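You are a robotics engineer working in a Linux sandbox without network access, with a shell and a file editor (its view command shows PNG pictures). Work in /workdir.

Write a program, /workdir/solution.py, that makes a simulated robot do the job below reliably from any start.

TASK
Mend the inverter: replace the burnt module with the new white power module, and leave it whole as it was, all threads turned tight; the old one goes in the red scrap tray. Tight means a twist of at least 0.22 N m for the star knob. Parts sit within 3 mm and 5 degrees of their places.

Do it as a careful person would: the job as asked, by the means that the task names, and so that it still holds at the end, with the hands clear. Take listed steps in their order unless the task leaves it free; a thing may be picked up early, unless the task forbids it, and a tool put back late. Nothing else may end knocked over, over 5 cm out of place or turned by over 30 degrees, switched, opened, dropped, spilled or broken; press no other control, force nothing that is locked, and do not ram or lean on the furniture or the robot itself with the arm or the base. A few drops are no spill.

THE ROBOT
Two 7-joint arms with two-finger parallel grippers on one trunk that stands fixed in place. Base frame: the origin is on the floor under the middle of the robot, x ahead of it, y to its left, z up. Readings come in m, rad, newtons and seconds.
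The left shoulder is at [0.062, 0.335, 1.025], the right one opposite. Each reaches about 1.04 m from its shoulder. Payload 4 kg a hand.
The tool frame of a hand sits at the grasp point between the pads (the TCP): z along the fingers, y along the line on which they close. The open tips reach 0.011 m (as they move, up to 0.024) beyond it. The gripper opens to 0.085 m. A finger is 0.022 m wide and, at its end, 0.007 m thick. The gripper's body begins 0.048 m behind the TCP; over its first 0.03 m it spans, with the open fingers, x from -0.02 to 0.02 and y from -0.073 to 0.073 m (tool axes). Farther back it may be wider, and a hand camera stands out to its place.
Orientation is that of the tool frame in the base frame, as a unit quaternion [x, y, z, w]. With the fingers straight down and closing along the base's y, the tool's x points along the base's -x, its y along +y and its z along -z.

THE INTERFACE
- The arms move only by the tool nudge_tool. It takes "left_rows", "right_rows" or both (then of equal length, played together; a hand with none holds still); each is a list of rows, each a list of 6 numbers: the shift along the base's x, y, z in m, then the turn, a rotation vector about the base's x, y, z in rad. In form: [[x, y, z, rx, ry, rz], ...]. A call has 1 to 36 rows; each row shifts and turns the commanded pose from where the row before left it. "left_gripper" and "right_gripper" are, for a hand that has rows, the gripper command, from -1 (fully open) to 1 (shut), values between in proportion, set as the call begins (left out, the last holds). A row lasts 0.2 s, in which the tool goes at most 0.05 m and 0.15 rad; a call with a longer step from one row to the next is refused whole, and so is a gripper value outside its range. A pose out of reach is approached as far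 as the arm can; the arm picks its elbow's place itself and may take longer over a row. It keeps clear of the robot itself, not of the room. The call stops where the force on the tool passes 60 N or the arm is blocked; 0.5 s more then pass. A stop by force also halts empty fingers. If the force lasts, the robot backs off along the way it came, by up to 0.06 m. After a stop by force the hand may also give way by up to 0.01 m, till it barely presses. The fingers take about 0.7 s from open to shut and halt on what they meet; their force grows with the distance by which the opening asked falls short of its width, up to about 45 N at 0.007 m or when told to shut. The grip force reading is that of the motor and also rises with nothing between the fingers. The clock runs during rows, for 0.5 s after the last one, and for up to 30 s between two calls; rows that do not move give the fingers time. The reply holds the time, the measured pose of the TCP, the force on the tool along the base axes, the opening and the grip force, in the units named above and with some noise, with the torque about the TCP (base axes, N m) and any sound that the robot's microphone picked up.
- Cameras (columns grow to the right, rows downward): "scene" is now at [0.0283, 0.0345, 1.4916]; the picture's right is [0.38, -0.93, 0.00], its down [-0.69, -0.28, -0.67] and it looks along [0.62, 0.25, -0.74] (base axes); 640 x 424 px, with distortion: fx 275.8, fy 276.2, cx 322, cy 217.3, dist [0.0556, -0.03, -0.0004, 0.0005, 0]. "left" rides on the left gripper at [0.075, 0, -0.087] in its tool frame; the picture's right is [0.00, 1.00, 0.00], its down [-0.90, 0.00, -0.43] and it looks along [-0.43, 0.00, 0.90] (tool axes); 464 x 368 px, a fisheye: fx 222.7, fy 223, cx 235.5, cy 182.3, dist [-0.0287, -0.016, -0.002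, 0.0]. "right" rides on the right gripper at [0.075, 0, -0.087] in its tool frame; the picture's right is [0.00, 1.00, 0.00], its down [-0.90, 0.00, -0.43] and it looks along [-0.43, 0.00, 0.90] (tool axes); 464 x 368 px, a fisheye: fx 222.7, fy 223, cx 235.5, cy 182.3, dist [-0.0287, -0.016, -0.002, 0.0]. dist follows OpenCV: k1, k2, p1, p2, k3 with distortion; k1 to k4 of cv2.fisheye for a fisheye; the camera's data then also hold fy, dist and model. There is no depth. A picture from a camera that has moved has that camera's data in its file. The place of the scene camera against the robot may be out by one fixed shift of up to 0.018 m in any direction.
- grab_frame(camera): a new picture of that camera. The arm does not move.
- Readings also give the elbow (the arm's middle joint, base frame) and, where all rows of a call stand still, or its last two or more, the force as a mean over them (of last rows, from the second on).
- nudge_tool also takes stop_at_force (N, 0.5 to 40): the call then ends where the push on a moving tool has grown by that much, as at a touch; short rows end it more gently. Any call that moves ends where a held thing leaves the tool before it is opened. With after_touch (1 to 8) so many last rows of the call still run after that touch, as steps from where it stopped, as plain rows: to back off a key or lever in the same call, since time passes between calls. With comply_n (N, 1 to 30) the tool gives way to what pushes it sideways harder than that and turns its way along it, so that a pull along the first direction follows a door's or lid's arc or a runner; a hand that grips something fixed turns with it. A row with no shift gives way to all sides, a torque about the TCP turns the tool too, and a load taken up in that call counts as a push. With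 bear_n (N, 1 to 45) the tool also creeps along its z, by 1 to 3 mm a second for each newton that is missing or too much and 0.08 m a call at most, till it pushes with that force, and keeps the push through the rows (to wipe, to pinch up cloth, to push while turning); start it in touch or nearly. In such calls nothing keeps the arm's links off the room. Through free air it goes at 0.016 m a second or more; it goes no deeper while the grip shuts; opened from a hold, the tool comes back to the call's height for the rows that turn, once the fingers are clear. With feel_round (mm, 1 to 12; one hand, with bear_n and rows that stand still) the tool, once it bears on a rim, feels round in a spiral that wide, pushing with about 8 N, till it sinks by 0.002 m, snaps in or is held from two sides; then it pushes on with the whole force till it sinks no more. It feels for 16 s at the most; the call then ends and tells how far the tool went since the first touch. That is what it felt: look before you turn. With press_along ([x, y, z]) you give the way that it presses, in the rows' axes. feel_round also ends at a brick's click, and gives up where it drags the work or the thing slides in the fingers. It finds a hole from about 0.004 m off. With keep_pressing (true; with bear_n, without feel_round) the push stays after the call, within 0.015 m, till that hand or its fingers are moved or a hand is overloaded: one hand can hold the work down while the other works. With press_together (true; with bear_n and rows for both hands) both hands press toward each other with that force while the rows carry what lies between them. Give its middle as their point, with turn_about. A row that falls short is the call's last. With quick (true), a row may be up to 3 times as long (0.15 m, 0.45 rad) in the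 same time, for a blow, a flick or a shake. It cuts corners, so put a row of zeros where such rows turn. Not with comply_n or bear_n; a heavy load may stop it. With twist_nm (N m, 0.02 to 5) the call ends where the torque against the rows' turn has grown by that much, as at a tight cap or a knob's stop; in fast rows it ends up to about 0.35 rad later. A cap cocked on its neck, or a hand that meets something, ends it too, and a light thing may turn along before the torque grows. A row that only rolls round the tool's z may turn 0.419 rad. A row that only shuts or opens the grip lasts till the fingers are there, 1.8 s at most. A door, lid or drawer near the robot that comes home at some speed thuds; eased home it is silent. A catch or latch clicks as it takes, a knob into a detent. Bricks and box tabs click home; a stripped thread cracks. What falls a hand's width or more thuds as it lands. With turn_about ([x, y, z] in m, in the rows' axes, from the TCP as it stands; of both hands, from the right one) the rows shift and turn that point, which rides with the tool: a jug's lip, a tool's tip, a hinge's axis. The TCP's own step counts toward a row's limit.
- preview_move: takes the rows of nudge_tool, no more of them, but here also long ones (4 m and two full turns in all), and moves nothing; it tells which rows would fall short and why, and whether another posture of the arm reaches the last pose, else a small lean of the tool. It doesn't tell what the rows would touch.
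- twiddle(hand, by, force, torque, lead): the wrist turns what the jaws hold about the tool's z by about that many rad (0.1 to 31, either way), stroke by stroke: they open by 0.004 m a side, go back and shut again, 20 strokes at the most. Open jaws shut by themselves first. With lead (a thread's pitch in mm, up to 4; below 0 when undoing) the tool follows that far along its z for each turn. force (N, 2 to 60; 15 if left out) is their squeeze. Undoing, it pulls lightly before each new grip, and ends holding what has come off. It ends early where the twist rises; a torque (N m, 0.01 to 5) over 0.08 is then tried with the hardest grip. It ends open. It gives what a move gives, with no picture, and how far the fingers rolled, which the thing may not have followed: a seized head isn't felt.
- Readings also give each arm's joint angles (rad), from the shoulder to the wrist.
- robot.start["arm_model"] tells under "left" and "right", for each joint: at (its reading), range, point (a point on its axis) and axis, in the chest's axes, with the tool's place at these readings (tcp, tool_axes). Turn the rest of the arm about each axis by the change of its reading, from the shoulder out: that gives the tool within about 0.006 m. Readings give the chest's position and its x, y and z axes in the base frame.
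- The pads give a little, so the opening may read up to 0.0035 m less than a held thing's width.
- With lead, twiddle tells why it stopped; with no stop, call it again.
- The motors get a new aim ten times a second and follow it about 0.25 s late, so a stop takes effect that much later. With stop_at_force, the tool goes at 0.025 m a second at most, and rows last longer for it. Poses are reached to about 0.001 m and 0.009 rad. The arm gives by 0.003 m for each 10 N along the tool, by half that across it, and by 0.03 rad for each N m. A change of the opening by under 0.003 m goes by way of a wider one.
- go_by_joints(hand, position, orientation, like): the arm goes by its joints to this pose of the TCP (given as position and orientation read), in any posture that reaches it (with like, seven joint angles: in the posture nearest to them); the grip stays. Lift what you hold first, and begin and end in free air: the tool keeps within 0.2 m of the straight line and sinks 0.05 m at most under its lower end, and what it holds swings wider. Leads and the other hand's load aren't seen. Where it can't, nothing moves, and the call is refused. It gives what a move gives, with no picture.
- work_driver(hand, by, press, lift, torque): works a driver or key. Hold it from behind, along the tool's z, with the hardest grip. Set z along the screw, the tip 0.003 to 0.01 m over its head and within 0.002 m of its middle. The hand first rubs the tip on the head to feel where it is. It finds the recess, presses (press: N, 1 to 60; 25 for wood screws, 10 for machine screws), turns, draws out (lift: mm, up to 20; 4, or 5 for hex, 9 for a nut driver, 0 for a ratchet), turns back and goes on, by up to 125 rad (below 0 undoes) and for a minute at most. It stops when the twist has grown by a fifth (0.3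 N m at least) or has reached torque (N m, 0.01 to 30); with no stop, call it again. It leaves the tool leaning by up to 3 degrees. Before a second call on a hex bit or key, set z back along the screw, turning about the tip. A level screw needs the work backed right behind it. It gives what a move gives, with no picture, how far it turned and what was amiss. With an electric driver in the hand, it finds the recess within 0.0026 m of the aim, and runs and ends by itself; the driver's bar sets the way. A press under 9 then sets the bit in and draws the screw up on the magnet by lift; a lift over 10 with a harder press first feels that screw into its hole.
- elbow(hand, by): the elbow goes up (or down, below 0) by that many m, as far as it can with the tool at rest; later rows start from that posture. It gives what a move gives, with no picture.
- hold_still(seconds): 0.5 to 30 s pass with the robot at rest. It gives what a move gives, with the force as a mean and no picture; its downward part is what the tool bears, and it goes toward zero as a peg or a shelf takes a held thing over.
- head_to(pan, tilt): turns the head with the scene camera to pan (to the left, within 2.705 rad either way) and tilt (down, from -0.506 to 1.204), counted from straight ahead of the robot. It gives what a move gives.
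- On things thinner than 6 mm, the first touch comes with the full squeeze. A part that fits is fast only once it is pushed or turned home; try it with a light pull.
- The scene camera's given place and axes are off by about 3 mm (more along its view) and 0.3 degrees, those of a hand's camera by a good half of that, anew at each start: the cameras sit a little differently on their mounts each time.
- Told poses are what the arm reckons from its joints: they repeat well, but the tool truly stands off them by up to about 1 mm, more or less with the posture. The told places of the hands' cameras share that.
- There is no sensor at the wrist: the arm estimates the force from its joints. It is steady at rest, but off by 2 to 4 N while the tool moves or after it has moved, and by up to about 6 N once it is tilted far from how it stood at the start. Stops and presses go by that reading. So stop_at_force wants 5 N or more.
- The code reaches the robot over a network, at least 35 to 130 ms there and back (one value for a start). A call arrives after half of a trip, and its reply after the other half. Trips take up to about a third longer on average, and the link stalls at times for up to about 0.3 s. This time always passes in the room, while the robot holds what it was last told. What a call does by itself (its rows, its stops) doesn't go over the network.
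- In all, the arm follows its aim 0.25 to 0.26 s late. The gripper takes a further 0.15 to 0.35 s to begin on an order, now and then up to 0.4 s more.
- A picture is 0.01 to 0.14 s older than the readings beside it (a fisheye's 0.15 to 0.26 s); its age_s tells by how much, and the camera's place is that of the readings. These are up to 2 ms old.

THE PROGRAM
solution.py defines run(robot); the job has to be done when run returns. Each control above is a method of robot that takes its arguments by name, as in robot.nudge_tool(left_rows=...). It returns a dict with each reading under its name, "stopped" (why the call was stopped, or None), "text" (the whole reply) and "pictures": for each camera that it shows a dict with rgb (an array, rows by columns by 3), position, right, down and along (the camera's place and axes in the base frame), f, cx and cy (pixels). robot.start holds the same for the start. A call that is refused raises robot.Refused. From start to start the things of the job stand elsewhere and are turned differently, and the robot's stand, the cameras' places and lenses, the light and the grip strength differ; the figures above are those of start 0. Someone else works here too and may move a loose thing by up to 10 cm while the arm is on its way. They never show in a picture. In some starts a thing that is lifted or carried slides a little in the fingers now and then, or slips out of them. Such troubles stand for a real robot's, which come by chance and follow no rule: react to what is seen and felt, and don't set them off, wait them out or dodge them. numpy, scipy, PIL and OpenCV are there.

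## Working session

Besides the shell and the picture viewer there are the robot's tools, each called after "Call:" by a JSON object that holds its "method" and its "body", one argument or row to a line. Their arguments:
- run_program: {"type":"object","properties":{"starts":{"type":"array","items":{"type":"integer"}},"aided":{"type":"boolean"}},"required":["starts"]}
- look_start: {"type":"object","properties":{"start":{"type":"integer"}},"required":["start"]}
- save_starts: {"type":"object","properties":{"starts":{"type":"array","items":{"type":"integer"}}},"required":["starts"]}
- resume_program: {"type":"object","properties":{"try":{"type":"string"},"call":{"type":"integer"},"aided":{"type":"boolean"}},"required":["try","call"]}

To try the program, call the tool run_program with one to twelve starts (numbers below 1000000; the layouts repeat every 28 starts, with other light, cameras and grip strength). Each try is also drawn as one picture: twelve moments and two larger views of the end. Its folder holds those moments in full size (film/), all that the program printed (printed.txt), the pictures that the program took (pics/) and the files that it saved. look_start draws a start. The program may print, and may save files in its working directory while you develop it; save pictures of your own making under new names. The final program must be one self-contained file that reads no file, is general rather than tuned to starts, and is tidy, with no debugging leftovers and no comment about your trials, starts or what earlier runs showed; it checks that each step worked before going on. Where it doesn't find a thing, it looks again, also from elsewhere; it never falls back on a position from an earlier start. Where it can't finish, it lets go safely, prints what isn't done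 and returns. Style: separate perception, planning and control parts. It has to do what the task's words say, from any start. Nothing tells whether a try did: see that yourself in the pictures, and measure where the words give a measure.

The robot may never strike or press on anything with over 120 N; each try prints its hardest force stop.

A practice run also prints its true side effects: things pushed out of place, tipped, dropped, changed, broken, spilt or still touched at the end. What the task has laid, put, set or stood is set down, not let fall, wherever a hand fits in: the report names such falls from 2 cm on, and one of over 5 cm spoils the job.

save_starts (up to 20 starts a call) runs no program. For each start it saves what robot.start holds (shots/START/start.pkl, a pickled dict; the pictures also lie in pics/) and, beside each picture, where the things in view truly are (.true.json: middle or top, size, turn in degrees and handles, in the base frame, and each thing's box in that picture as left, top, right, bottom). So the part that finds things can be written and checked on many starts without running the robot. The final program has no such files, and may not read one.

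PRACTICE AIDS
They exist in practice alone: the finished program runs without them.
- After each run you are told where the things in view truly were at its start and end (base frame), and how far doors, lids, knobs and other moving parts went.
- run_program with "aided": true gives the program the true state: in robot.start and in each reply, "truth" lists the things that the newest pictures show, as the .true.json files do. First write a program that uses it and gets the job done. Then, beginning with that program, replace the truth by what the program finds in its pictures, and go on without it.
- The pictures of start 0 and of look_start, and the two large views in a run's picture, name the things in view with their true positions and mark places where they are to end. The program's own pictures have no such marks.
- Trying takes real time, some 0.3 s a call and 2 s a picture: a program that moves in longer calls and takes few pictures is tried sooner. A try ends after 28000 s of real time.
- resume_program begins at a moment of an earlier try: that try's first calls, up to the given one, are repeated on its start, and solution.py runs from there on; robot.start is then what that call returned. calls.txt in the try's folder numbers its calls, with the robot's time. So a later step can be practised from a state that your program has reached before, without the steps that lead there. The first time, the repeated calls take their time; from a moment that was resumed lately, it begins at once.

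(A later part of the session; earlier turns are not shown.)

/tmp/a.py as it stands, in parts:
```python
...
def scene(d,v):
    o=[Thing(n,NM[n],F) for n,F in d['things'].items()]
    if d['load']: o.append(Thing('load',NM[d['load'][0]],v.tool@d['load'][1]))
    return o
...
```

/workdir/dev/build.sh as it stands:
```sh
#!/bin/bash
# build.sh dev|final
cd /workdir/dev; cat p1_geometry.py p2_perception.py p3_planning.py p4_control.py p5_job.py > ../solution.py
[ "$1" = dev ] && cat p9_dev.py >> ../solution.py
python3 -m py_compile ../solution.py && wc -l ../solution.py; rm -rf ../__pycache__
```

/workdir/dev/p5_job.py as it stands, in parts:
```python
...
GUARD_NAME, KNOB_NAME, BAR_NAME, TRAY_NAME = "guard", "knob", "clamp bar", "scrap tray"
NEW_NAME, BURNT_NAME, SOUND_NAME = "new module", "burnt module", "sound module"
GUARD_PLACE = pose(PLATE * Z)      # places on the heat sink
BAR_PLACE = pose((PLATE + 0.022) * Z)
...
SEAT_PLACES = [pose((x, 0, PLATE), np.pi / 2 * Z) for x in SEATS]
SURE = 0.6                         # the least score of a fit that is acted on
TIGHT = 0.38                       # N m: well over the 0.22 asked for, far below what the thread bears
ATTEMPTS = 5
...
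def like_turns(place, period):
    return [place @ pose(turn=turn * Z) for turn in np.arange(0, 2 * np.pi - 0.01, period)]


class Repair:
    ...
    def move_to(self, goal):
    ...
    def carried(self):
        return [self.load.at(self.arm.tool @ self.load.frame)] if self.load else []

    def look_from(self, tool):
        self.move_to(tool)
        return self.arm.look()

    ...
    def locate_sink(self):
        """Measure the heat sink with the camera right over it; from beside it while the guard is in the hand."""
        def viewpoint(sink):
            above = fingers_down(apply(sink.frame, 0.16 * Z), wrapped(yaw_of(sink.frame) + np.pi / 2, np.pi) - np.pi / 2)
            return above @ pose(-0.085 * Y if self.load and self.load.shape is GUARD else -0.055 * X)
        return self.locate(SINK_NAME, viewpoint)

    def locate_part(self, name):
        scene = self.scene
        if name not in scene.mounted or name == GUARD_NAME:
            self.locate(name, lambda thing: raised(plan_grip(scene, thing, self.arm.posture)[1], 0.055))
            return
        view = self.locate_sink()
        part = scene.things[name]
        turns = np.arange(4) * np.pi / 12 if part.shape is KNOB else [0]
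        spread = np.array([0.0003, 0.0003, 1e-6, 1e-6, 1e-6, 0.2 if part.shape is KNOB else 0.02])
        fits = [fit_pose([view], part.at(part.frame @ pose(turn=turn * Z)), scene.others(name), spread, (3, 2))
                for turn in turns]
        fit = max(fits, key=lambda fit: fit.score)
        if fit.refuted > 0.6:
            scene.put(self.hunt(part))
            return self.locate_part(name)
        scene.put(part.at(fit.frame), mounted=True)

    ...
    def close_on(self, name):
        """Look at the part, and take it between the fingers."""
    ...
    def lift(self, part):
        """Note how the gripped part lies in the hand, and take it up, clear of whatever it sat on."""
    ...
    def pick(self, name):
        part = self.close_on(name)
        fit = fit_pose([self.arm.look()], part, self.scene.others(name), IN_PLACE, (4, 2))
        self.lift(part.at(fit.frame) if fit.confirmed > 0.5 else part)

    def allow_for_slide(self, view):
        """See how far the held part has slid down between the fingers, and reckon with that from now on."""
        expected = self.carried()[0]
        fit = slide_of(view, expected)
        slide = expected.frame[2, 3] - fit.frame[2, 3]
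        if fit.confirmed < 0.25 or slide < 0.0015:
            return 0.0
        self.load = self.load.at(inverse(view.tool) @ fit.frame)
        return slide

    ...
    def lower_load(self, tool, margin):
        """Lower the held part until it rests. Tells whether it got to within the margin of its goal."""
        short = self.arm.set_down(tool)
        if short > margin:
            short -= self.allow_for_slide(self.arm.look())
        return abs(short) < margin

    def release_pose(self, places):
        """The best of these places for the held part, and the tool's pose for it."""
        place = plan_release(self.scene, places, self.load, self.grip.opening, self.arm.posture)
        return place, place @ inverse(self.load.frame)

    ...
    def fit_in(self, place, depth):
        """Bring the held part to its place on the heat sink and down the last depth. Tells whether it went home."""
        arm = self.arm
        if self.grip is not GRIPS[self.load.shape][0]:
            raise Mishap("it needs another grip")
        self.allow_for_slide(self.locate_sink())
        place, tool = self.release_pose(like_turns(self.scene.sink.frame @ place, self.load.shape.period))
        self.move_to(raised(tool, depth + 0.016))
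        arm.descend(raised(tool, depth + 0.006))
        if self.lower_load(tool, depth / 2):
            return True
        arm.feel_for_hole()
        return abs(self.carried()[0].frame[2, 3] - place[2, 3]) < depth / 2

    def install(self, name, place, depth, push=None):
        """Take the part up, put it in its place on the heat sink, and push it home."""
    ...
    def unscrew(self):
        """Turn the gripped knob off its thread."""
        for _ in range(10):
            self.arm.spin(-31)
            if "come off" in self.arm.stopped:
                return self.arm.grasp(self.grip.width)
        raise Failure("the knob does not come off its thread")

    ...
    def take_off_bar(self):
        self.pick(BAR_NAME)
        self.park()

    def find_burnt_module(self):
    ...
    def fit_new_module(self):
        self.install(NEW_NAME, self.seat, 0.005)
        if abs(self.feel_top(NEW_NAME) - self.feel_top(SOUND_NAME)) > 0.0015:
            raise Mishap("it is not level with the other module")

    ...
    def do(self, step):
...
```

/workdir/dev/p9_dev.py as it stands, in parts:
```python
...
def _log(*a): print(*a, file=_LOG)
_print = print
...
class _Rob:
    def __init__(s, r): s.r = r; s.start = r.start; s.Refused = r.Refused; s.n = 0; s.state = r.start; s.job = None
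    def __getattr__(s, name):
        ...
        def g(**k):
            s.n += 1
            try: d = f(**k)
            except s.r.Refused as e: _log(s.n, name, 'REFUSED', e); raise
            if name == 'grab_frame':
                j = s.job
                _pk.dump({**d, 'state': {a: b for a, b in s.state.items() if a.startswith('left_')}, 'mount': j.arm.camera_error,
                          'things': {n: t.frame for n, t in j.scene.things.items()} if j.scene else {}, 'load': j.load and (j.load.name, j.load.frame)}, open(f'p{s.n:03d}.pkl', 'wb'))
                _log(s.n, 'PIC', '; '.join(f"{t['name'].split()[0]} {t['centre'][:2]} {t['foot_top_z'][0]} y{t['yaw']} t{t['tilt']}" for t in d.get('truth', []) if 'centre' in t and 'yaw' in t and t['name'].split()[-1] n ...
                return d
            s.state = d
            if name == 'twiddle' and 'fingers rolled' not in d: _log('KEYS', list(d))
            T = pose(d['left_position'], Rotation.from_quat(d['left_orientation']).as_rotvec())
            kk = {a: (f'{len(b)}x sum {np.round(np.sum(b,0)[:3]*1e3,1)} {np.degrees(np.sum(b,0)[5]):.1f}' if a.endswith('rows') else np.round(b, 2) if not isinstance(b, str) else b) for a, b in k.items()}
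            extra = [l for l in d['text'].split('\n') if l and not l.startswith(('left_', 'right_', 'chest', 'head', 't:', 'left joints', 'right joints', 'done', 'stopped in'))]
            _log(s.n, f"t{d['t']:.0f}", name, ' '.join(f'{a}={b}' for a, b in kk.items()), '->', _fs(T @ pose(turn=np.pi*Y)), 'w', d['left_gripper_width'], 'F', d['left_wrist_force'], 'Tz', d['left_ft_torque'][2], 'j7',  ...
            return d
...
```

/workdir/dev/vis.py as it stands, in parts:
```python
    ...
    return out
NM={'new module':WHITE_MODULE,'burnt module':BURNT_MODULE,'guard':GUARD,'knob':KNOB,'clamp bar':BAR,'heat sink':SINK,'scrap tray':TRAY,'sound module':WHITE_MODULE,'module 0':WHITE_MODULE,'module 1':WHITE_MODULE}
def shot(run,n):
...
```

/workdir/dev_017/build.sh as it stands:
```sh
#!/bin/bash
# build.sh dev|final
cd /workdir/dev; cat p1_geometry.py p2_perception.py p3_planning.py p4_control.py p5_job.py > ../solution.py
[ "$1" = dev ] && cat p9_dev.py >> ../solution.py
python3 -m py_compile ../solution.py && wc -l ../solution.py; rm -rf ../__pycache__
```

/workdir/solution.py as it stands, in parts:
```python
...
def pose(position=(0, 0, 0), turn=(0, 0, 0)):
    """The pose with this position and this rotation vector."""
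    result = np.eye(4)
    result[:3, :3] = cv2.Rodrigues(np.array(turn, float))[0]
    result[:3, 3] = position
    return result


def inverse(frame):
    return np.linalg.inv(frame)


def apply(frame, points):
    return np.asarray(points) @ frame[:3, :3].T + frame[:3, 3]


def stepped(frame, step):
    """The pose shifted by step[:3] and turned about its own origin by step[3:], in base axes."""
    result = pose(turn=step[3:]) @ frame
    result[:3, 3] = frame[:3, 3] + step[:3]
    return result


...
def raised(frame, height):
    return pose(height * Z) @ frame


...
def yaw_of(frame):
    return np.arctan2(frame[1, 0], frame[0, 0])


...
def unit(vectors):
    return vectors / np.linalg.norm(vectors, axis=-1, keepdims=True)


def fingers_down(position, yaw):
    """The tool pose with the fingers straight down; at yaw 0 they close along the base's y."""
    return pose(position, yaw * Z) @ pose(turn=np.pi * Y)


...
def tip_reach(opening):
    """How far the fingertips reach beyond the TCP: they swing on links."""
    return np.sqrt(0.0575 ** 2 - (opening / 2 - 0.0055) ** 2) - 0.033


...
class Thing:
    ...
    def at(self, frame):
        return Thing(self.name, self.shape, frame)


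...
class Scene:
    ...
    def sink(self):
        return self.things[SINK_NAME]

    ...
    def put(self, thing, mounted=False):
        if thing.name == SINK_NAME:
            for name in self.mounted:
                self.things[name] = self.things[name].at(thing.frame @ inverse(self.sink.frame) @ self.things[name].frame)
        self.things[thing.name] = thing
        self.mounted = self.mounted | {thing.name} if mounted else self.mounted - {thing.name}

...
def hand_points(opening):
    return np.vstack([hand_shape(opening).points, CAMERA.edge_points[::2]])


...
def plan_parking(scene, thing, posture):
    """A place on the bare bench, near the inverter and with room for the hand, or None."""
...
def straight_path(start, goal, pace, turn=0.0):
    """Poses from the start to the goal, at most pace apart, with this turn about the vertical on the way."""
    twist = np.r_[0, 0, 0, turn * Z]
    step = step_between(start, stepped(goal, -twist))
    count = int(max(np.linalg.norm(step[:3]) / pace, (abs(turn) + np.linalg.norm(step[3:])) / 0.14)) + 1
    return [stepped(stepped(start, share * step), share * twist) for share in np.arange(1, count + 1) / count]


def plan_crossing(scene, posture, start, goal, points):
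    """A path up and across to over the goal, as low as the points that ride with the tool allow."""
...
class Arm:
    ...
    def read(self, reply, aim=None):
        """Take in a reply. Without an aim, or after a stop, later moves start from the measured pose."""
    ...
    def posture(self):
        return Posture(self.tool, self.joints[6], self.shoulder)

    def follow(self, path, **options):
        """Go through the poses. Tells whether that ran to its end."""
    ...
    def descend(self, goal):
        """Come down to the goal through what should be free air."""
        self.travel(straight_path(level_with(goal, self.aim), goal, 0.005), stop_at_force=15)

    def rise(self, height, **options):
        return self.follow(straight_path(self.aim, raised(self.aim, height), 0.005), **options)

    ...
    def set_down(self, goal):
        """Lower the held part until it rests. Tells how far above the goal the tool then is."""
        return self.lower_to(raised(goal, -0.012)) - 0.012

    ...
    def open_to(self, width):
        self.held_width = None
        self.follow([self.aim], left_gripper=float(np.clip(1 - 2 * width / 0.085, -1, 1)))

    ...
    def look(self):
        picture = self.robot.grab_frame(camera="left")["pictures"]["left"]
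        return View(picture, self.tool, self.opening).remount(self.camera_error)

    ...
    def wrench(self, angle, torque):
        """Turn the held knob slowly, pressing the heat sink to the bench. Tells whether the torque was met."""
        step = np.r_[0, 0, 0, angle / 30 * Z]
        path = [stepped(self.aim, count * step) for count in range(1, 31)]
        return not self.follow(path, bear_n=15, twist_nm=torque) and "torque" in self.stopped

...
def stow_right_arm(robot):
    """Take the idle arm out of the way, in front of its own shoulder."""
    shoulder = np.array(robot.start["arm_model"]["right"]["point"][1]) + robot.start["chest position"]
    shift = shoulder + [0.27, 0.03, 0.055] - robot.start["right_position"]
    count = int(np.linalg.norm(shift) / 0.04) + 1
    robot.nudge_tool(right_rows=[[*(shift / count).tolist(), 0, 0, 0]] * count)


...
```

```bash
cd /workdir && cut -c1-260 runs/019_start25/log.txt | head -150
```

```text
== do survey
1 t2 nudge_tool right_rows=9x sum [ -40.  -342.5    4.2] 0.0 -> [ 446.4  401.  1072.3] yaw -0.1 tilt 0.0 w 0.0852 F [-1.6, 0.8, -0.9] Tz -0.1 j7 -2.768  
2 t3 nudge_tool left_rows=1x sum [0. 0. 0.] 0.0 left_gripper=-1.0 -> [ 446.3  401.3 1072.2] yaw -0.1 tilt 0.0 w 0.0852 F [-1.4, 0.8, -0.9] Tz -0.09 j7 -2.768  
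3 PIC white [0.665, 0.371] 0.783 y-90.0 t0; white [0.536, 0.143] 0.74 y-172.0 t0; blue [0.665, 0.335] 0.805 y-90.0 t0; orange [0.665, 0.335] 0.783 y-90.0 t0; burnt [0.665, 0.299] 0.783 y-90.0 t0; finned [0.665, 0.335] 0.74 y-90.0 t0
      search guard [666.4 341.2 784.9] yaw 89.8 tilt 0.0 moved [  22.2   12.6  104.9   -0.     0.  1567.5] vis 1.00 conf 0.94 ref 0.00 
      search guard [666.2 341.1 785. ] yaw 89.8 tilt 0.0 moved [  60.5   30.5   55.    -0.     0.  1567.7] vis 1.00 conf 0.94 ref 0.00 
      search guard [666.2 341.1 785.1] yaw 89.8 tilt 0.0 moved [  98.7   48.5    5.1   -0.     0.  1567.5] vis 1.00 conf 0.94 ref 0.00 
      search guard [666.  341.  785.3] yaw 89.8 tilt 0.0 moved [ 136.8   66.4  -44.7   -0.     0.  1567.2] vis 1.00 conf 0.94 ref 0.00 
      search guard [666.  341.  785.3] yaw 89.8 tilt 0.0 moved [ 175.1   84.4  -94.7   -0.     0.  1567.2] vis 1.00 conf 0.94 ref 0.00 
4 t10 go_by_joints hand=left position=[0.58 0.3  1.02] like=[ 0.2  0.8  0.4  1.1 -0.3  1.3 -1.4] orientation=[ 0.71  0.71 -0.    0.  ] -> [ 577.5  295.5 1020.1] yaw -90.0 tilt 0.2 w 0.0852 F [-0.8, -1.0, -1.8] Tz -0.09 j7 -1.398  
5 PIC white [0.665, 0.371] 0.783 y-90.0 t0; white [0.536, 0.143] 0.74 y-172.0 t0; blue [0.665, 0.335] 0.805 y-90.0 t0; orange [0.665, 0.335] 0.783 y-90.0 t0; burnt [0.665, 0.299] 0.783 y-90.0 t0; finned [0.665, 0.335] 0.74 y-90.0 t0; red [0.72, 0.157] 0.74 y-9
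      search guard [662.8 337.9 783.5] yaw 90.0 tilt 0.0 moved [-3.5 -3.2 -1.5 -0.  -0.   3.2] vis 1.00 conf 0.97 ref 0.01 
6 t14 nudge_tool left_rows=13x sum [85.3 42.4  0. ] 84.3 -> [ 663.4  338.3 1020.6] yaw -5.7 tilt 0.2 w 0.0852 F [-2.9, -1.0, -0.9] Tz -0.19 j7 -2.726  
7 t17 nudge_tool left_rows=13x sum [ -0.3  -0.2 -56.8] 0.0 stop_at_force=15 -> [662.7 337.9 963.4] yaw -5.7 tilt 0.2 w 0.0852 F [-0.5, -0.4, 0.2] Tz -0.06 j7 -2.681  
8 PIC white [0.665, 0.371] 0.783 y-90.0 t0; white [0.536, 0.143] 0.74 y-172.0 t0; blue [0.665, 0.335] 0.805 y-90.0 t0; orange [0.665, 0.335] 0.783 y-90.0 t0; burnt [0.665, 0.299] 0.783 y-90.0 t0; finned [0.665, 0.335] 0.74 y-90.0 t0; red [0.72, 0.157] 0.74 y-9
9 t22 nudge_tool left_rows=24x sum [ 0.  -0.   0.1] -171.9 -> [662.5 338.7 964. ] yaw -177.6 tilt 0.2 w 0.0852 F [-1.7, -0.7, -1.8] Tz -0.09 j7 0.073  
10 PIC white [0.665, 0.371] 0.783 y-90.0 t0; white [0.536, 0.143] 0.74 y-172.0 t0; blue [0.665, 0.335] 0.805 y-90.0 t0; orange [0.665, 0.335] 0.783 y-90.0 t0; burnt [0.665, 0.299] 0.783 y-90.0 t0; finned [0.665, 0.335] 0.74 y-90.0 t0; red [0.72, 0.157] 0.74 y-
11 t26 nudge_tool left_rows=13x sum [ 0.1 -0.4  0. ] 87.7 -> [662.4 338.2 963.7] yaw -89.9 tilt 0.3 w 0.0852 F [0.0, -0.7, -1.6] Tz -0.21 j7 -1.328  
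12 PIC white [0.665, 0.371] 0.783 y-90.0 t0; white [0.536, 0.143] 0.74 y-172.0 t0; blue [0.665, 0.335] 0.805 y-90.0 t0; orange [0.665, 0.335] 0.783 y-90.0 t0; burnt [0.665, 0.299] 0.783 y-90.0 t0; finned [0.665, 0.335] 0.74 y-90.0 t0; red [0.72, 0.157] 0.74 y-
13 t27 nudge_tool left_rows=3x sum [ 0.2 -0.2  0. ] -0.0 -> [662.5 338.2 963.8] yaw -90.0 tilt 0.3 w 0.0852 F [-0.1, -0.5, -2.1] Tz -0.18 j7 -1.326  
14 t31 nudge_tool left_rows=16x sum [  0.1  -0.2 -70.2] 0.0 stop_at_force=15 -> [663.2 338.3 893.5] yaw -90.0 tilt 0.4 w 0.0852 F [-2.3, -1.2, -2.4] Tz -0.14 j7 -1.276  
15 PIC white [0.665, 0.371] 0.783 y-90.0 t0; white [0.536, 0.143] 0.74 y-172.0 t0; blue [0.665, 0.335] 0.805 y-90.0 t0; orange [0.665, 0.335] 0.783 y-90.0 t0; burnt [0.665, 0.299] 0.783 y-90.0 t0; finned [0.665, 0.335] 0.74 y-90.0 t0; red [0.72, 0.157] 0.74 y-
      search guard [663.2 337.  782.3] yaw 89.9 tilt 0.0 moved [ 0.4 -0.9 -1.2 -0.  -0.  -1.6] vis 1.00 conf 0.99 ref 0.00 
      calibrate guard [665.  335.1 782.7] yaw 89.9 tilt 0.0 moved [ 1.9 -2.   0.5  0.  -0.   0.4] vis 1.00 conf 0.95 ref 0.00 [-0.0019  0.0016  0.0003 -0.0024 -0.0006  0.0018]
      search scrap tray [721.6 157.7 739.7] yaw 89.2 tilt 0.0 moved [  56.5 -177.3   -0.     0.     0.   -12.4] vis 1.00 conf 0.68 ref 0.06 
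      search new module [535.1 143.1 739.7] yaw 98.0 tilt 0.0 moved [-130.  -191.9   -0.    -0.     0.   140.9] vis 1.00 conf 0.85 ref 0.00 
== do take_off_guard
== close_on guard
16 t42 nudge_tool left_rows=1x sum [0. 0. 0.] 0.0 left_gripper=-1.0 -> [663.2 338.4 893.7] yaw -90.0 tilt 0.4 w 0.0852 F [-1.6, -1.1, -1.7] Tz -0.06 j7 -1.276  
17 t43 nudge_tool left_rows=3x sum [ 2.1 -3.   2. ] -0.1 -> [664.9 334.8 894.9] yaw -90.0 tilt 0.5 w 0.0852 F [-1.8, -0.6, -0.8] Tz 0.03 j7 -1.292  
18 PIC white [0.665, 0.371] 0.783 y-90.0 t0; white [0.536, 0.143] 0.74 y-172.0 t0; blue [0.665, 0.335] 0.805 y-90.0 t0; orange [0.665, 0.335] 0.783 y-90.0 t0; burnt [0.665, 0.299] 0.783 y-90.0 t0; finned [0.665, 0.335] 0.74 y-90.0 t0; red [0.72, 0.157] 0.74 y-
      fit_pose guard [665.1 335.1 782.7] yaw 89.9 tilt 0.0 moved [ 0.1  0.1 -0.  -0.  -0.  -1.5] vis 1.00 conf 0.99 ref 0.00 
19 t45 nudge_tool left_rows=1x sum [0. 0. 0.] 0.0 left_gripper=-0.65 -> [665.  334.8 895.1] yaw -90.0 tilt 0.5 w 0.0704 F [-2.5, -0.7, -0.7] Tz -0.02 j7 -1.292  
20 t46 nudge_tool left_rows=3x sum [0.2 0.2 0. ] -0.1 -> [665.6 335.2 895.9] yaw -90.0 tilt 0.1 w 0.0704 F [-2.4, -1.2, -1.0] Tz -0.03 j7 -1.286  
21 t48 nudge_tool left_rows=6x sum [ -0.2  -0.  -20. ] -0.1 stop_at_force=15 -> [664.8 334.8 874.9] yaw -90.0 tilt 0.1 w 0.0704 F [-2.6, -1.1, -0.3] Tz -0.04 j7 -1.278  
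22 t50 nudge_tool left_rows=9x sum [  0.2   0.2 -34.7] -0.1 stop_at_force=10 -> [665.5 335.1 839.7] yaw -90.0 tilt 0.1 w 0.0704 F [-1.3, 1.0, 0.6] Tz 0.0 j7 -1.264  
23 t52 nudge_tool left_rows=1x sum [0. 0. 0.] 0.0 left_gripper=1 -> [665.1 335.2 839.7] yaw -90.0 tilt 0.1 w 0.0456 F [-2.2, 0.3, -1.1] Tz 0.05 j7 -1.264  
24 PIC white [0.665, 0.371] 0.783 y-90.0 t0; white [0.536, 0.143] 0.74 y-172.0 t0; blue [0.665, 0.335] 0.805 y-90.0 t0; orange [0.665, 0.335] 0.783 y-90.0 t0; burnt [0.665, 0.299] 0.783 y-90.0 t0; finned [0.665, 0.335] 0.74 y-90.0 t0; red [0.72, 0.157] 0.74 y-
      fit_pose guard [664.8 334.5 782.7] yaw 89.9 tilt 0.0 moved [-0.3 -0.6 -0.  -0.  -0.   1.1] vis 0.49 conf 1.00 ref 0.00 
25 t54 nudge_tool left_rows=5x sum [ 0.  0. 20.] 0.0 stop_at_force=20 -> [664.8 335.2 860.3] yaw -90.0 tilt 0.1 w 0.0456 F [-1.9, 0.5, -2.8] Tz -0.04 j7 -1.272  ['heard: pop']
== park
26 t56 nudge_tool left_rows=9x sum [-120.    30.6   40. ] 0.1 -> [545.1 365.3 899.8] yaw -90.0 tilt 0.1 w 0.0456 F [-0.1, 0.0, -0.8] Tz -0.06 j7 -1.168  
27 t60 nudge_tool left_rows=16x sum [  0.    0.2 -73.5] -0.0 stop_at_force=15 -> [545.3 366.  826.4] yaw -90.0 tilt 0.1 w 0.0456 F [-1.1, -1.5, -1.9] Tz -0.04 j7 -1.107  
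28 t63 nudge_tool left_rows=11x sum [ -0.1  -0.1 -41.8] -0.0 stop_at_force=7.0 -> [545.2 366.5 796.4] yaw -90.0 tilt 0.1 w 0.0456 F [-3.1, -1.0, 0.5] Tz 0.05 j7 -1.08 stopped in row 10: TOUCH 
29 t64 nudge_tool left_rows=3x sum [  0.    0.  -11.7] 0.0 stop_at_force=7.0 -> [545.8 365.9 796.5] yaw -90.0 tilt 0.1 w 0.0456 F [-2.6, -1.3, -0.9] Tz -0.17 j7 -1.082 stopped in row 3: TOUCH 
      set_down = -0.00020026175165920382 
30 t65 nudge_tool left_rows=1x sum [0. 0. 0.] 0.0 left_gripper=-0.65 -> [545.2 365.6 796.4] yaw -90.0 tilt 0.1 w 0.0696 F [-3.2, -0.6, -0.8] Tz -0.21 j7 -1.082  
31 t67 nudge_tool left_rows=7x sum [ 0.  0. 30.] 0.0 -> [544.8 366.  826.4] yaw -90.0 tilt 0.1 w 0.07 F [-0.2, -1.7, -1.4] Tz 0.04 j7 -1.108  
== do take_off_knob
== close_on knob
32 t68 nudge_tool left_rows=1x sum [0. 0. 0.] 0.0 left_gripper=-1.0 -> [544.9 366.2 826.5] yaw -90.0 tilt 0.1 w 0.0852 F [0.2, -1.1, -1.9] Tz -0.07 j7 -1.107  
33 t71 nudge_tool left_rows=10x sum [119.9 -85.6  73.2] -0.1 -> [664.9 279.9 899.8] yaw -90.0 tilt 0.1 w 0.0852 F [-2.5, -1.7, -2.5] Tz 0.07 j7 -1.396  
34 PIC white [0.665, 0.371] 0.783 y-90.0 t0; white [0.536, 0.143] 0.74 y-172.0 t0; blue [0.665, 0.335] 0.805 y-90.0 t0; star [0.665, 0.335] 0.815 y-90.0 t0; orange [0.545, 0.365] 0.74 y-90.0 t0; burnt [0.665, 0.299] 0.783 y-90.0 t0; finned [0.665, 0.335] 0.74 
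      fit_pose heat sink [665.  335.4 739.7] yaw 90.0 tilt 0.0 moved [-0.1  0.3  0.  -0.  -0.   2. ] vis 1.00 conf 1.00 ref 0.00 
      fit_pose knob [665.  335.1 814.7] yaw 89.5 tilt 0.0 moved [ 0.  -0.3  0.   0.  -0.  -8.9] vis 1.00 conf 0.54 ref 0.38 
      fit_pose knob [665.  335.1 814.7] yaw 90.9 tilt 0.0 moved [   0.1   -0.3   -0.     0.    -0.  -245.1] vis 1.00 conf 0.57 ref 0.37 
      fit_pose knob [665.2 335.6 814.7] yaw 132.0 tilt 0.0 moved [  0.2   0.2  -0.   -0.    0.  210.4] vis 1.00 conf 0.22 ref 0.50 
      fit_pose knob [665.  335.1 814.7] yaw 148.9 tilt 0.0 moved [  0.   -0.3   0.    0.   -0.  243.3] vis 1.00 conf 0.56 ref 0.37 
35 t73 nudge_tool left_rows=1x sum [0. 0. 0.] 0.0 left_gripper=-0.27 -> [664.7 280.2 899.9] yaw -90.0 tilt 0.1 w 0.0544 F [-3.4, -0.9, -2.2] Tz -0.01 j7 -1.396  
36 t74 nudge_tool left_rows=4x sum [ 0.1 55.   0. ] 1.0 -> [665.4 335.7 899.9] yaw -89.1 tilt 0.2 w 0.0544 F [-4.0, -2.0, -0.5] Tz -0.1 j7 -1.312  
37 t76 nudge_tool left_rows=6x sum [ -0.2  -0.3 -20.6] 0.0 stop_at_force=15 -> [664.4 335.4 878.9] yaw -89.1 tilt 0.3 w 0.0544 F [-2.6, -0.8, 2.0] Tz -0.2 j7 -1.304  
38 t78 nudge_tool left_rows=9x sum [  0.3  -0.2 -34.8] 0.0 stop_at_force=10 -> [665.1 335.  844. ] yaw -89.1 tilt 0.3 w 0.0544 F [-0.6, -1.0, 0.3] Tz -0.18 j7 -1.297  
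39 t80 nudge_tool left_rows=1x sum [0. 0. 0.] 0.0 left_gripper=1 -> [665.1 335.  843.9] yaw -89.1 tilt 0.3 w 0.032 F [-1.7, -2.2, -0.3] Tz -0.12 j7 -1.297  
40 t86 nudge_tool left_rows=30x sum [0. 0. 0.] 28.6 bear_n=15 twist_nm=1.0 -> [665.  335.1 844. ] yaw -60.7 tilt 0.1 w 0.032 F [-8.0, -1.5, 14.6] Tz -0.19 j7 -1.737  
41 t159 twiddle hand=left by=-31 lead=-1.25 force=15 -> [665.6 335.  848. ] yaw 9.6 tilt 0.7 w 0.0476 F [-2.3, -2.8, -0.9] Tz -0.09 j7 -2.889  ['fingers rolled: -13.788', 'strokes: 5']
42 t233 twiddle hand=left by=-31 lead=-1.25 force=15 -> [665.  334.7 850. ] yaw 9.8 tilt 1.1 w 0.0476 F [-2.8, -1.5, -0.4] Tz -0.19 j7 -2.916  ['fingers rolled: -12.566', 'strokes: 5']
43 t302 twiddle hand=left by=-31 lead=-1.25 force=15 -> [665.4 334.3 857.6] yaw -0.0 tilt 1.0 w 0.032 F [-2.9, 0.4, -1.8] Tz -0.07 j7 -2.772 it has come off its thread and is still held ['fingers rolled: -12.392', 'strokes: 5', 'stopped: it has come off its th
44 t303 nudge_tool left_rows=1x sum [0. 0. 0.] 0.0 left_gripper=1 -> [665.3 334.3 857.3] yaw -0.0 tilt 1.0 w 0.032 F [-2.6, 0.1, -1.6] Tz -0.18 j7 -2.772  
45 t305 nudge_tool left_rows=5x sum [ 0.  0. 20.] 0.0 stop_at_force=20 -> [664.6 334.5 877.1] yaw -0.0 tilt 1.0 w 0.032 F [-2.0, 0.5, -1.1] Tz -0.3 j7 -2.782  
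== park
46 t308 nudge_tool left_rows=10x sum [ -0.3 175.7   0. ] -60.0 -> [665.1 510.5 877.6] yaw -59.9 tilt 0.4 w 0.032 F [-2.0, -1.1, -0.1] Tz 0.01 j7 -1.592  
47 t312 nudge_tool left_rows=17x sum [ -0.   -0.2 -78.7] -0.1 stop_at_force=15 -> [664.5 510.2 798.7] yaw -59.9 tilt 0.4 w 0.032 F [-1.5, -1.8, -0.6] Tz -0.24 j7 -1.566  
48 t314 nudge_tool left_rows=11x sum [  0.3  -0.1 -41.9] -0.1 stop_at_force=7.0 -> [665.4 510.  769.8] yaw -59.9 tilt 0.4 w 0.032 F [-2.0, -2.1, 0.1] Tz -0.07 j7 -1.559 stopped in row 10: TOUCH 
49 t316 nudge_tool left_rows=4x sum [  0.    0.  -12.9] 0.0 stop_at_force=7.0 -> [666.4 510.4 769.8] yaw -59.9 tilt 0.4 w 0.032 F [-3.2, -1.7, 0.5] Tz -0.03 j7 -1.56 stopped in row 3: TOUCH 
      set_down = 0.0009000335288536047 
50 t317 nudge_tool left_rows=1x sum [0. 0. 0.] 0.0 left_gripper=-0.27 -> [665.6 509.9 769.8] yaw -59.9 tilt 0.4 w 0.0536 F [-2.6, -2.8, 1.1] Tz -0.03 j7 -1.559  
51 t319 nudge_tool left_rows=7x sum [ 0.  0. 30.] 0.0 -> [665.1 510.4 799.9] yaw -59.9 tilt 0.4 w 0.0536 F [-3.0, -1.4, -1.4] Tz -0.03 j7 -1.567  
== do take_off_bar
== close_on clamp bar
52 t320 nudge_tool left_rows=1x sum [0. 0. 0.] 0.0 left_gripper=-1.0 -> [665.1 510.5 800. ] yaw -59.9 tilt 0.4 w 0.0852 F [-2.4, -3.0, -1.6] Tz -0.02 j7 -1.567  
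53 t324 nudge_tool left_rows=14x sum [  -0.1 -229.6   99.9] -30.0 -> [665.8 280.6 899.8] yaw -90.2 tilt 0.3 w 0.0852 F [-3.4, -1.7, -2.9] Tz -0.18 j7 -1.478  
54 PIC white [0.665, 0.371] 0.783 y-90.0 t0; white [0.536, 0.143] 0.74 y-172.0 t0; blue [0.665, 0.335] 0.805 y-90.0 t0; star [0.665, 0.51] 0.74 y-60.0 t0; orange [0.545, 0.365] 0.74 y-90.0 t0; burnt [0.665, 0.299] 0.783 y-90.0 t0; finned [0.665, 0.335] 0.74 y-
      fit_pose heat sink [665.  335.8 739.7] yaw 90.0 tilt 0.0 moved [-0.   0.4  0.   0.  -0.   0.2] vis 1.00 conf 0.99 ref 0.00 
      fit_pose clamp bar [664.9 335.3 804.7] yaw 90.1 tilt 0.0 moved [-0.1 -0.5  0.  -0.   0.   2.1] vis 1.00 conf 0.92 ref 0.00 
55 t326 nudge_tool left_rows=1x sum [0. 0. 0.] 0.0 left_gripper=0.06 -> [665.8 280.7 899.7] yaw -90.0 tilt 0.3 w 0.0404 F [-2.0, -1.4, -2.4] Tz -0.08 j7 -1.478  
56 t328 nudge_tool left_rows=4x sum [-0.5 54.8  0. ] 0.2 -> [664.8 335.8 899.6] yaw -89.9 tilt 0.0 w 0.0404 F [-2.7, -0.9, -1.9] Tz -0.17 j7 -1.388  
57 t330 nudge_tool left_rows=8x sum [  0.   -0.3 -32.6] 0.0 stop_at_force=15 -> [665.1 334.7 866.2] yaw -89.9 tilt 0.1 w 0.0404 F [-3.5, -1.1, 0.8] Tz -0.17 j7 -1.379  
58 t332 nudge_tool left_rows=9x sum [ -0.1   0.3 -34.6] 0.0 stop_at_force=10 -> [664.4 335.3 831.8] yaw -89.9 tilt 0.1 w 0.0404 F [-2.8, -0.8, -0.1] Tz -0.23 j7 -1.367  
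59 t333 nudge_tool left_rows=1x sum [0. 0. 0.] 0.0 left_gripper=1 -> [664.3 335.4 833. ] yaw -89.9 tilt 0.1 w 0.02 F [-2.3, -1.6, 0.2] Tz -0.25 j7 -1.367  
60 PIC white [0.665, 0.371] 0.783 y-90.0 t0; white [0.536, 0.143] 0.74 y-172.0 t0; blue [0.664, 0.335] 0.805 y-90.0 t0; star [0.665, 0.51] 0.74 y-60.0 t0; orange [0.545, 0.365] 0.74 y-90.0 t0; burnt [0.665, 0.299] 0.783 y-90.0 t0; finned [0.665, 0.335] 0.74 y-
      fit_pose clamp bar [664.1 334.4 804.7] yaw 90.0 tilt 0.0 moved [-0.8 -0.9  0.   0.   0.  -1.2] vis 0.58 conf 1.00 ref 0.00 
61 t335 nudge_tool left_rows=5x sum [ 0.  0. 20.] 0.0 stop_at_force=20 -> [664.5 335.2 852.4] yaw -89.9 tilt 0.1 w 0.02 F [-1.9, 0.2, -1.4] Tz -0.13 j7 -1.374  
== park
62 t338 nudge_tool left_rows=12x sum [-89.8 245.8  20. ] -0.0 -> [587.  546.8 872.8] yaw -89.7 tilt 0.3 w 0.0 F [-3.7, 0.6, 0.4] Tz 0.08 j7 -0.993 stopped in row 11: the held thing left the tool; the commanded pose is now the measured one 
PRINT take off bar: it slipped out of the fingers; trying again
== recover
63 t340 nudge_tool left_rows=5x sum [ 0.  0. 20.] 0.0 -> [589.1 541.4 892.9] yaw -89.8 tilt 0.1 w 0.0 F [-1.0, -2.0, -0.4] Tz -0.21 j7 -1.002  
64 t342 nudge_tool left_rows=1x sum [0. 0. 0.] 0.0 left_gripper=-1.0 -> [589.3 541.3 893.3] yaw -89.8 tilt 0.1 w 0.0852 F [-3.2, -0.7, -2.5] Tz -0.1 j7 -1.0  
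== hunt
65 t343 nudge_tool left_rows=5x sum [-0.1 -0.9 46.9] -0.3 -> [588.9 540.8 939.9] yaw -90.3 tilt 0.3 w 0.0852 F [-1.9, -2.3, -1.7] Tz -0.1 j7 -1.009  
66 PIC white [0.665, 0.371] 0.783 y-90.0 t0; white [0.536, 0.143] 0.74 y-172.0 t0; blue [0.612, 0.454] 0.74 y-16.0 t180; star [0.665, 0.51] 0.74 y-60.0 t0; orange [0.545, 0.365] 0.74 y-90.0 t0; burnt [0.665, 0.299] 0.783 y-90.0 t0; finned [0.665, 0.335] 0.74 y
      search clamp bar [611.4 454.1 739.7] yaw 164.5 tilt 0.0 moved [  24.5  -91.7   -0.     0.     0.  1296.4] vis 1.00 conf 1.00 ref 0.00 
== close_on clamp bar
67 t345 nudge_tool left_rows=1x sum [0. 0. 0.] 0.0 left_gripper=-1.0 -> [588.9 540.8 939.4] yaw -90.3 tilt 0.3 w 0.0852 F [-2.2, -0.5, -1.2] Tz -0.06 j7 -1.007  
68 t348 nudge_tool left_rows=12x sum [ 23.5 -89.2   0. ] 74.7 -> [613.2 452.1 939.5] yaw -15.5 tilt 0.3 w 0.0852 F [-1.1, -1.0, -0.1] Tz -0.19 j7 -2.335  
69 t354 nudge_tool left_rows=25x sum [  -0.9    1.  -117.6] 0.0 stop_at_force=15 -> [611.9 452.3 821.5] yaw -15.6 tilt 0.3 w 0.0852 F [-3.3, 0.7, -1.0] Tz 0.06 j7 -2.258  
70 PIC white [0.665, 0.371] 0.783 y-90.0 t0; white [0.536, 0.143] 0.74 y-172.0 t0; blue [0.612, 0.454] 0.74 y-16.0 t180; star [0.665, 0.51] 0.74 y-60.0 t0; orange [0.545, 0.365] 0.74 y-90.0 t0; burnt [0.665, 0.299] 0.783 y-90.0 t0; finned [0.665, 0.335] 0.74 y
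      fit_pose clamp bar [612.5 454.3 739.7] yaw 163.9 tilt 0.0 moved [  1.1   0.1   0.   -0.   -0.  -12. ] vis 1.00 conf 1.00 ref 0.00 
71 t356 nudge_tool left_rows=1x sum [0. 0. 0.] 0.0 left_gripper=0.06 -> [612.1 452.1 821.9] yaw -15.6 tilt 0.0 w 0.0404 F [-2.9, -2.0, 0.8] Tz -0.04 j7 -2.26  
72 t357 nudge_tool left_rows=3x sum [0.9 1.  0. ] -0.6 -> [612.4 453.8 821.6] yaw -16.1 tilt 0.1 w 0.0404 F [-2.5, -2.5, -2.2] Tz -0.05 j7 -2.251  
73 t358 nudge_tool left_rows=5x sum [  0.1   0.2 -19.6] -0.0 stop_at_force=15 -> [613.2 453.5 802. ] yaw -16.1 tilt 0.1 w 0.0404 F [-1.8, -1.3, -0.2] Tz 0.1 j7 -2.241  
74 t361 nudge_tool left_rows=9x sum [ -0.3   0.4 -35. ] -0.0 stop_at_force=10 -> [612.5 454.2 767. ] yaw -16.1 tilt 0.1 w 0.0404 F [-4.3, -1.4, -0.9] Tz -0.04 j7 -2.217  
75 t362 nudge_tool left_rows=1x sum [0. 0. 0.] 0.0 left_gripper=1 -> [612.5 454.1 767. ] yaw -16.1 tilt 0.1 w 0.02 F [-3.7, -2.4, -1.1] Tz 0.05 j7 -2.217  
76 PIC white [0.665, 0.371] 0.783 y-90.0 t0; white [0.536, 0.143] 0.74 y-172.0 t0; blue [0.612, 0.454] 0.74 y-16.0 t180; star [0.665, 0.51] 0.74 y-60.0 t0; orange [0.545, 0.365] 0.74 y-90.0 t0; burnt [0.665, 0.299] 0.783 y-90.0 t0; finned [0.665, 0.335] 0.74 y
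      fit_pose clamp bar [612.4 454.2 739.7] yaw 163.8 tilt 0.0 moved [-0.2 -0.1  0.   0.   0.  -1.3] vis 0.67 conf 1.00 ref 0.00 
77 t364 nudge_tool left_rows=5x sum [ 0.  0. 20.] 0.0 stop_at_force=20 -> [613.2 454.  787.5] yaw -16.1 tilt 0.1 w 0.02 F [-3.1, -1.7, -1.0] Tz -0.28 j7 -2.231  
== park
78 t367 nudge_tool left_rows=10x sum [  2.7 160.8  59.9] 0.0 -> [615.  614.8 847.5] yaw -16.1 tilt 0.1 w 0.02 F [-1.3, -0.5, -1.1] Tz 0.02 j7 -2.082  
79 t370 nudge_tool left_rows=12x sum [  0.1   0.1 -50.3] 0.0 stop_at_force=15 -> [615.4 615.4 796. ] yaw -16.1 tilt 0.2 w 0.02 F [-2.2, -2.1, -1.0] Tz 0.03 j7 -2.059  
80 t372 nudge_tool left_rows=11x sum [ -0.1  -0.2 -41.5] 0.0 stop_at_force=7.0 -> [615.6 615.1 767.2] yaw -16.1 tilt 0.1 w 0.02 F [-2.5, -1.2, 1.0] Tz 0.05 j7 -2.049 stopped in row 10: TOUCH 
81 t374 nudge_tool left_rows=4x sum [  0.    0.  -12.2] 0.0 stop_at_force=7.0 -> [615.6 615.  767.2] yaw -16.1 tilt 0.1 w 0.02 F [-3.3, -1.6, -1.1] Tz 0.05 j7 -2.049 stopped in row 3: TOUCH 
      set_down = 0.0002001843160488563 
82 t375 nudge_tool left_rows=1x sum [0. 0. 0.] 0.0 left_gripper=0.06 -> [615.6 615.  767.2] yaw -16.1 tilt 0.1 w 0.0404 F [-3.4, -1.1, -1.4] Tz 0.06 j7 -2.049  
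83 t377 nudge_tool left_rows=7x sum [ 0.  0. 30.] 0.0 -> [615.8 614.8 797.6] yaw -16.1 tilt 0.0 w 0.0404 F [-3.3, -1.4, -0.1] Tz -0.13 j7 -2.061  
== do find_burnt_module
84 t378 nudge_tool left_rows=1x sum [0. 0. 0.] 0.0 left_gripper=-1.0 -> [615.7 614.9 797.2] yaw -16.1 tilt 0.0 w 0.0848 F [-3.5, -2.0, 0.4] Tz -0.06 j7 -2.061  
85 t383 nudge_tool left_rows=19x sum [  49.7 -334.3  102.5] -73.9 -> [664.3 280.2 899.2] yaw -90.0 tilt 0.0 w 0.0848 F [-3.7, -1.5, 0.0] Tz -0.15 j7 -1.487  
86 PIC 
      fit_pose heat sink [664.8 335.5 739.7] yaw 90.0 tilt 0.0 moved [-0.1 -0.3  0.   0.  -0.   0.4] vis 1.00 conf 0.99 ref 0.00 
== do scrap_burnt_module
== close_on burnt module
87 t384 nudge_tool left_rows=1x sum [0. 0. 0.] 0.0 left_gripper=-1.0 -> [664.4 280.1 899.3] yaw -89.8 tilt 0.2 w 0.0848 F [-3.9, -1.0, 1.1] Tz -0.12 j7 -1.487  
88 t385 nudge_tool left_rows=3x sum [0.2 0.  0.3] 0.0 -> [664.3 280.1 899.2] yaw -89.8 tilt 0.2 w 0.0848 F [-3.4, -1.2, 0.5] Tz -0.16 j7 -1.487  
89 PIC 
      fit_pose heat sink [664.9 335.2 739.7] yaw 90.0 tilt 0.0 moved [ 0.1 -0.3  0.   0.  -0.  -0.5] vis 1.00 conf 1.00 ref 0.00 
      fit_pose burnt module [664.8 299.2 782.7] yaw 179.7 tilt 0.0 moved [-0.1  0.1  0.  -0.  -0.  -4.9] vis 0.82 conf 0.44 ref 0.27 
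90 t387 nudge_tool left_rows=1x sum [0. 0. 0.] 0.0 left_gripper=-0.55 -> [664.4 280.2 899.3] yaw -89.8 tilt 0.2 w 0.0656 F [-3.1, -1.1, -0.3] Tz -0.21 j7 -1.487  
91 t388 nudge_tool left_rows=3x sum [ 0.3 18.9  0. ] -0.4 -> [664.9 299.2 899.8] yaw -90.4 tilt 0.1 w 0.0656 F [-0.6, -1.2, -0.5] Tz -0.19 j7 -1.449  
92 t391 nudge_tool left_rows=12x sum [ -0.    0.  -50.8] 0.1 stop_at_force=15 -> [664.9 299.  848.8] yaw -90.4 tilt 0.2 w 0.0656 F [-1.7, -2.7, -1.7] Tz 0.07 j7 -1.433  
93 t394 nudge_tool left_rows=9x sum [ -0.    0.1 -35. ] 0.1 stop_at_force=10 -> [664.9 299.3 814.5] yaw -90.4 tilt 0.1 w 0.0656 F [-2.2, -1.1, -1.6] Tz -0.01 j7 -1.421  
94 t395 nudge_tool left_rows=1x sum [0. 0. 0.] 0.0 left_gripper=1 -> [664.8 299.  814.1] yaw -90.4 tilt 0.3 w 0.05 F [-4.3, 0.0, -1.7] Tz -0.14 j7 -1.428  
95 PIC 
      fit_pose burnt module [663.5 298.2 782.7] yaw 179.4 tilt 0.0 moved [-1.3 -1.   0.  -0.  -0.  -4.4] vis 0.49 conf 0.69 ref 0.00 
96 t397 nudge_tool left_rows=5x sum [ 0.  0. 20.] 0.0 stop_at_force=20 -> [665.3 299.  834.5] yaw -90.4 tilt 0.3 w 0.05 F [-3.4, -0.1, -2.1] Tz -0.04 j7 -1.433  
97 t400 nudge_tool left_rows=10x sum [  56.2 -190.7   21.1] -0.3 -> [720.4 108.7 855. ] yaw -90.4 tilt 0.2 w 0.05 F [-2.8, -0.6, -1.7] Tz 0.03 j7 -1.794  
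98 PIC 
      fit_pose scrap tray [721.  155.8 739.7] yaw 90.0 tilt 0.0 moved [-0.6 -1.9  0.  -0.  -0.  12.7] vis 1.00 conf 0.96 ref 0.00 
99 t402 nudge_tool left_rows=4x sum [ 0.3 48.   0. ] 0.6 -> [720.6 156.5 855. ] yaw -90.0 tilt 0.4 w 0.05 F [-2.6, 0.0, -1.8] Tz -0.37 j7 -1.716  
100 t405 nudge_tool left_rows=11x sum [  0.2   0.1 -49.9] 0.1 stop_at_force=15 -> [721.2 156.8 805.1] yaw -90.0 tilt 0.5 w 0.05 F [-1.2, -2.5, -1.6] Tz 0.18 j7 -1.703  
101 t408 nudge_tool left_rows=11x sum [ -0.1  -0.1 -42. ] 0.1 stop_at_force=7.0 -> [722.3 156.4 775.1] yaw -90.0 tilt 0.4 w 0.05 F [-2.3, 0.3, -1.0] Tz 0.03 j7 -1.7 stopped in row 11: TOUCH 
```

```bash
cd /workdir && cp -r dev dev_019 && python3 - <<'E'
import re
p='dev/p5_job.py'; s=open(p).read()
s=s.replace("TIGHT = 0.38 ","TIGHT = 0.48 ")
s=s.replace("""        self.arm.set_down(tool)
        return self.arm.tool[2, 3]
""","""        height = self.arm.set_down(tool) + tool[2, 3]
        self.arm.rise(0.025)
        return height
""")
s=s.replace("""        self.allow_for_slide(self.locate_sink())
        place, tool = self.release_pose(like_turns(self.scene.sink.frame @ place, self.load.shape.period))
        self.move_to(raised(tool, depth + 0.016))
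        arm.descend(raised(tool, depth + 0.006))
""","""        self.locate_sink()
        place, tool = self.release_pose(like_turns(self.scene.sink.frame @ place, self.load.shape.period))
        self.move_to(raised(tool, depth + 0.028))
        arm.descend(raised(tool, depth + 0.018))
""")
s=s.replace("if fit.confirmed < 0.25 or slide < 0.0015:","if fit.confirmed < 0.5 or slide < 0.0015:")
s=s.replace("self.install(NEW_NAME, self.seat, 0.005)","self.install(NEW_NAME, self.seat, 0.024)")
open(p,'w').write(s)
E
cat > dev/h_drop.py <<'E'

import json as _json
_KEY = {GUARD_NAME: 'guard', KNOB_NAME: 'knob', BAR_NAME: 'bar', BURNT_NAME: 'burnt', NEW_NAME: 'white'}
def _truth(job, name, near):
    d = job.robot.last
    c = [t for t in d.get('truth', []) if _KEY[name] in t['name'] and 'centre' in t]
    if name == NEW_NAME:
        s = job.scene.things.get(SOUND_NAME) or job.scene.things['module 0']
        c = [t for t in c if np.linalg.norm(np.array(t['centre'][:2]) - s.frame[:2, 3]) > 0.005]
    return c[0] if c else None
def _drop(job, goal, rng, out):
    arm, name = job.arm, job.load.name
    load = apply(job.load.frame, job.load.shape.points)
    path = plan_crossing(job.scene, arm.posture, arm.aim, goal, np.vstack([hand_points(arm.opening), load]))
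    k = int(rng.integers(max(1, len(path) // 3), len(path) + 1))
    arm.follow(path[:k])
    if rng.random() < 0.7:
        a = rng.uniform(0, 2 * np.pi); m = rng.uniform(0.2, 0.6)
        t = raised(stepped(arm.aim, np.r_[0, 0, 0, m * np.cos(a), m * np.sin(a), 0]), 0.045 if name == GUARD_NAME else 0.025)
        arm.follow(straight_path(arm.aim, raised(arm.aim, 0.045), 0.02)); arm.follow(straight_path(arm.aim, t, 0.02))
    lost = job.carried()[0]; job.load = None; arm.held_width = None
    arm.open_to(0.085); arm.rise(0.03)
    rec = {'name': name, 'from': lost.frame.tolist(), 'far': [], 'near': []}
    t = None
    for yaw in (-0.35, -2.45, -4.5):
        job.look_from(fingers_down([*lost.frame[:2, 3], job.scene.level + 0.21], yaw)); rec['far'].append(job.robot.n)
        t = _truth(job, name, lost) or t
    rec['truth'] = t
    if t and t['foot_top_z'][0] > 0.7:
        th = Thing(name, lost.shape, pose([*t['centre'][:2], t['foot_top_z'][0]], (np.radians(t['yaw']) + (np.pi / 2 if 'module' in name else 0)) * Z))
        job.scene.put(th)
        h = max(job.scene.level + 0.13, t['foot_top_z'][1] + 0.06)
        for yaw in (-4.5, -2.45, -0.35):
            try: job.look_from(fingers_down([*t['centre'][:2], h], yaw) @ pose(0.04 * X)); rec['near'].append(job.robot.n)
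            except Mishap as e: _log('MISHAP', e)
    _print(name, t and (t['centre'], t['foot_top_z'], t['yaw'], t['tilt']))
    out.append(rec); _json.dump(out, open('drops.json', 'w'))
    job.move_to(fingers_down([*lost.frame[:2, 3], job.scene.level + 0.21], -1.57))
def _drag(job, name, force):
    arm = job.arm; part = job.scene.things[name]
    top = apply(part.frame, (part.shape.size[2] + tip_reach(0)) * Z)
    tool = min((fingers_down(top, yaw_of(part.frame) + turn) for turn in (-np.pi / 2, np.pi / 2)), key=arm.posture.awkwardness)
    arm.open_to(0); job.move_to(raised(tool, 0.02)); arm.set_down(tool); a = _truth(job, name, part) 
    goal = pose(0.03 * unit(np.r_[(np.array([0.6, top[1]]) - top[:2]), 0])) @ arm.aim
    arm.follow(straight_path(arm.aim, goal, 0.003), bear_n=force); arm.rise(0.05); arm.open_to(0.085); arm.look()
    b = _truth(job, name, part); _print('drag', name, force, np.round(top[:2], 3), np.round(goal[:2, 3], 3), b and (b['centre'], b['yaw'], b['tilt']))
    if b: job.scene.put(part.at(pose([*b['centre'][:2], part.frame[2, 3]], yaw_of(part.frame) * Z)))
def _run(robot):
    job = Repair(robot); rng = np.random.default_rng(int(abs(robot.start['left_position'][0] * 1e4 + robot.start['right_position'][1] * 1e7))); out = []
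    job.do(job.survey); job.do(job.take_off_guard); sc = lambda: job.scene
    def parking(): return plan_parking(sc(), job.carried()[0], job.arm.posture) @ inverse(job.load.frame)
    def knob():
        arm = job.arm; k = job.close_on(KNOB_NAME); held = inverse(arm.tool) @ k.frame
        arm.wrench(0.5, 1.0); job.unscrew(); job.lift(k.at(arm.tool @ held)); _drop(job, parking(), rng, out)
    def bar():
        job.take_off_bar(); _drag(job, BAR_NAME, rng.choice([4, 8])); job.pick(BAR_NAME)
        _drop(job, job.release_pose(like_turns(sc().sink.frame @ raised(BAR_PLACE, 0.03), np.pi))[1], rng, out)
    def burnt():
        job.find_burnt_module(); job.pick(BURNT_NAME)
        _drop(job, job.release_pose(like_turns(raised(sc().things[TRAY_NAME].frame, 0.03), np.pi))[1], rng, out)
    def new():
        _drag(job, NEW_NAME, rng.choice([4, 8])); job.pick(NEW_NAME)
        _drop(job, job.release_pose(like_turns(sc().sink.frame @ raised(job.seat if job.seat is not None else SEAT_PLACES[0], 0.03), np.pi))[1], rng, out)
    def guard():
        job.pick(GUARD_NAME); _drop(job, job.release_pose(like_turns(sc().sink.frame @ raised(GUARD_PLACE, 0.03), np.pi))[1], rng, out)
    for f in (knob, bar, burnt, new, guard):
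        try: f()
        except (Mishap, Failure, robot.Refused) as e:
            _print(f.__name__, 'failed', e); job.load = None; job.arm.held_width = None
            try: job.arm.rise(0.03); job.arm.open_to(0.085); job.arm.rise(0.06)
            except Mishap: pass
E
sed -i "s/            if name == 'grab_frame':/            if name == 'grab_frame':\n                s.last = d/; s/s.n = 0; s.state/s.n = 0; s.last = {}; s.state/" dev/p9_dev.py
dev/build.sh dev && cat dev/h_drop.py >> solution.py && python3 -m py_compile solution.py; ls runs/019_start25 | grep -v pkl
```

```text
1373 ../solution.py
calls.txt
film
film.png
log.txt
pics
printed.txt
solution.py
```

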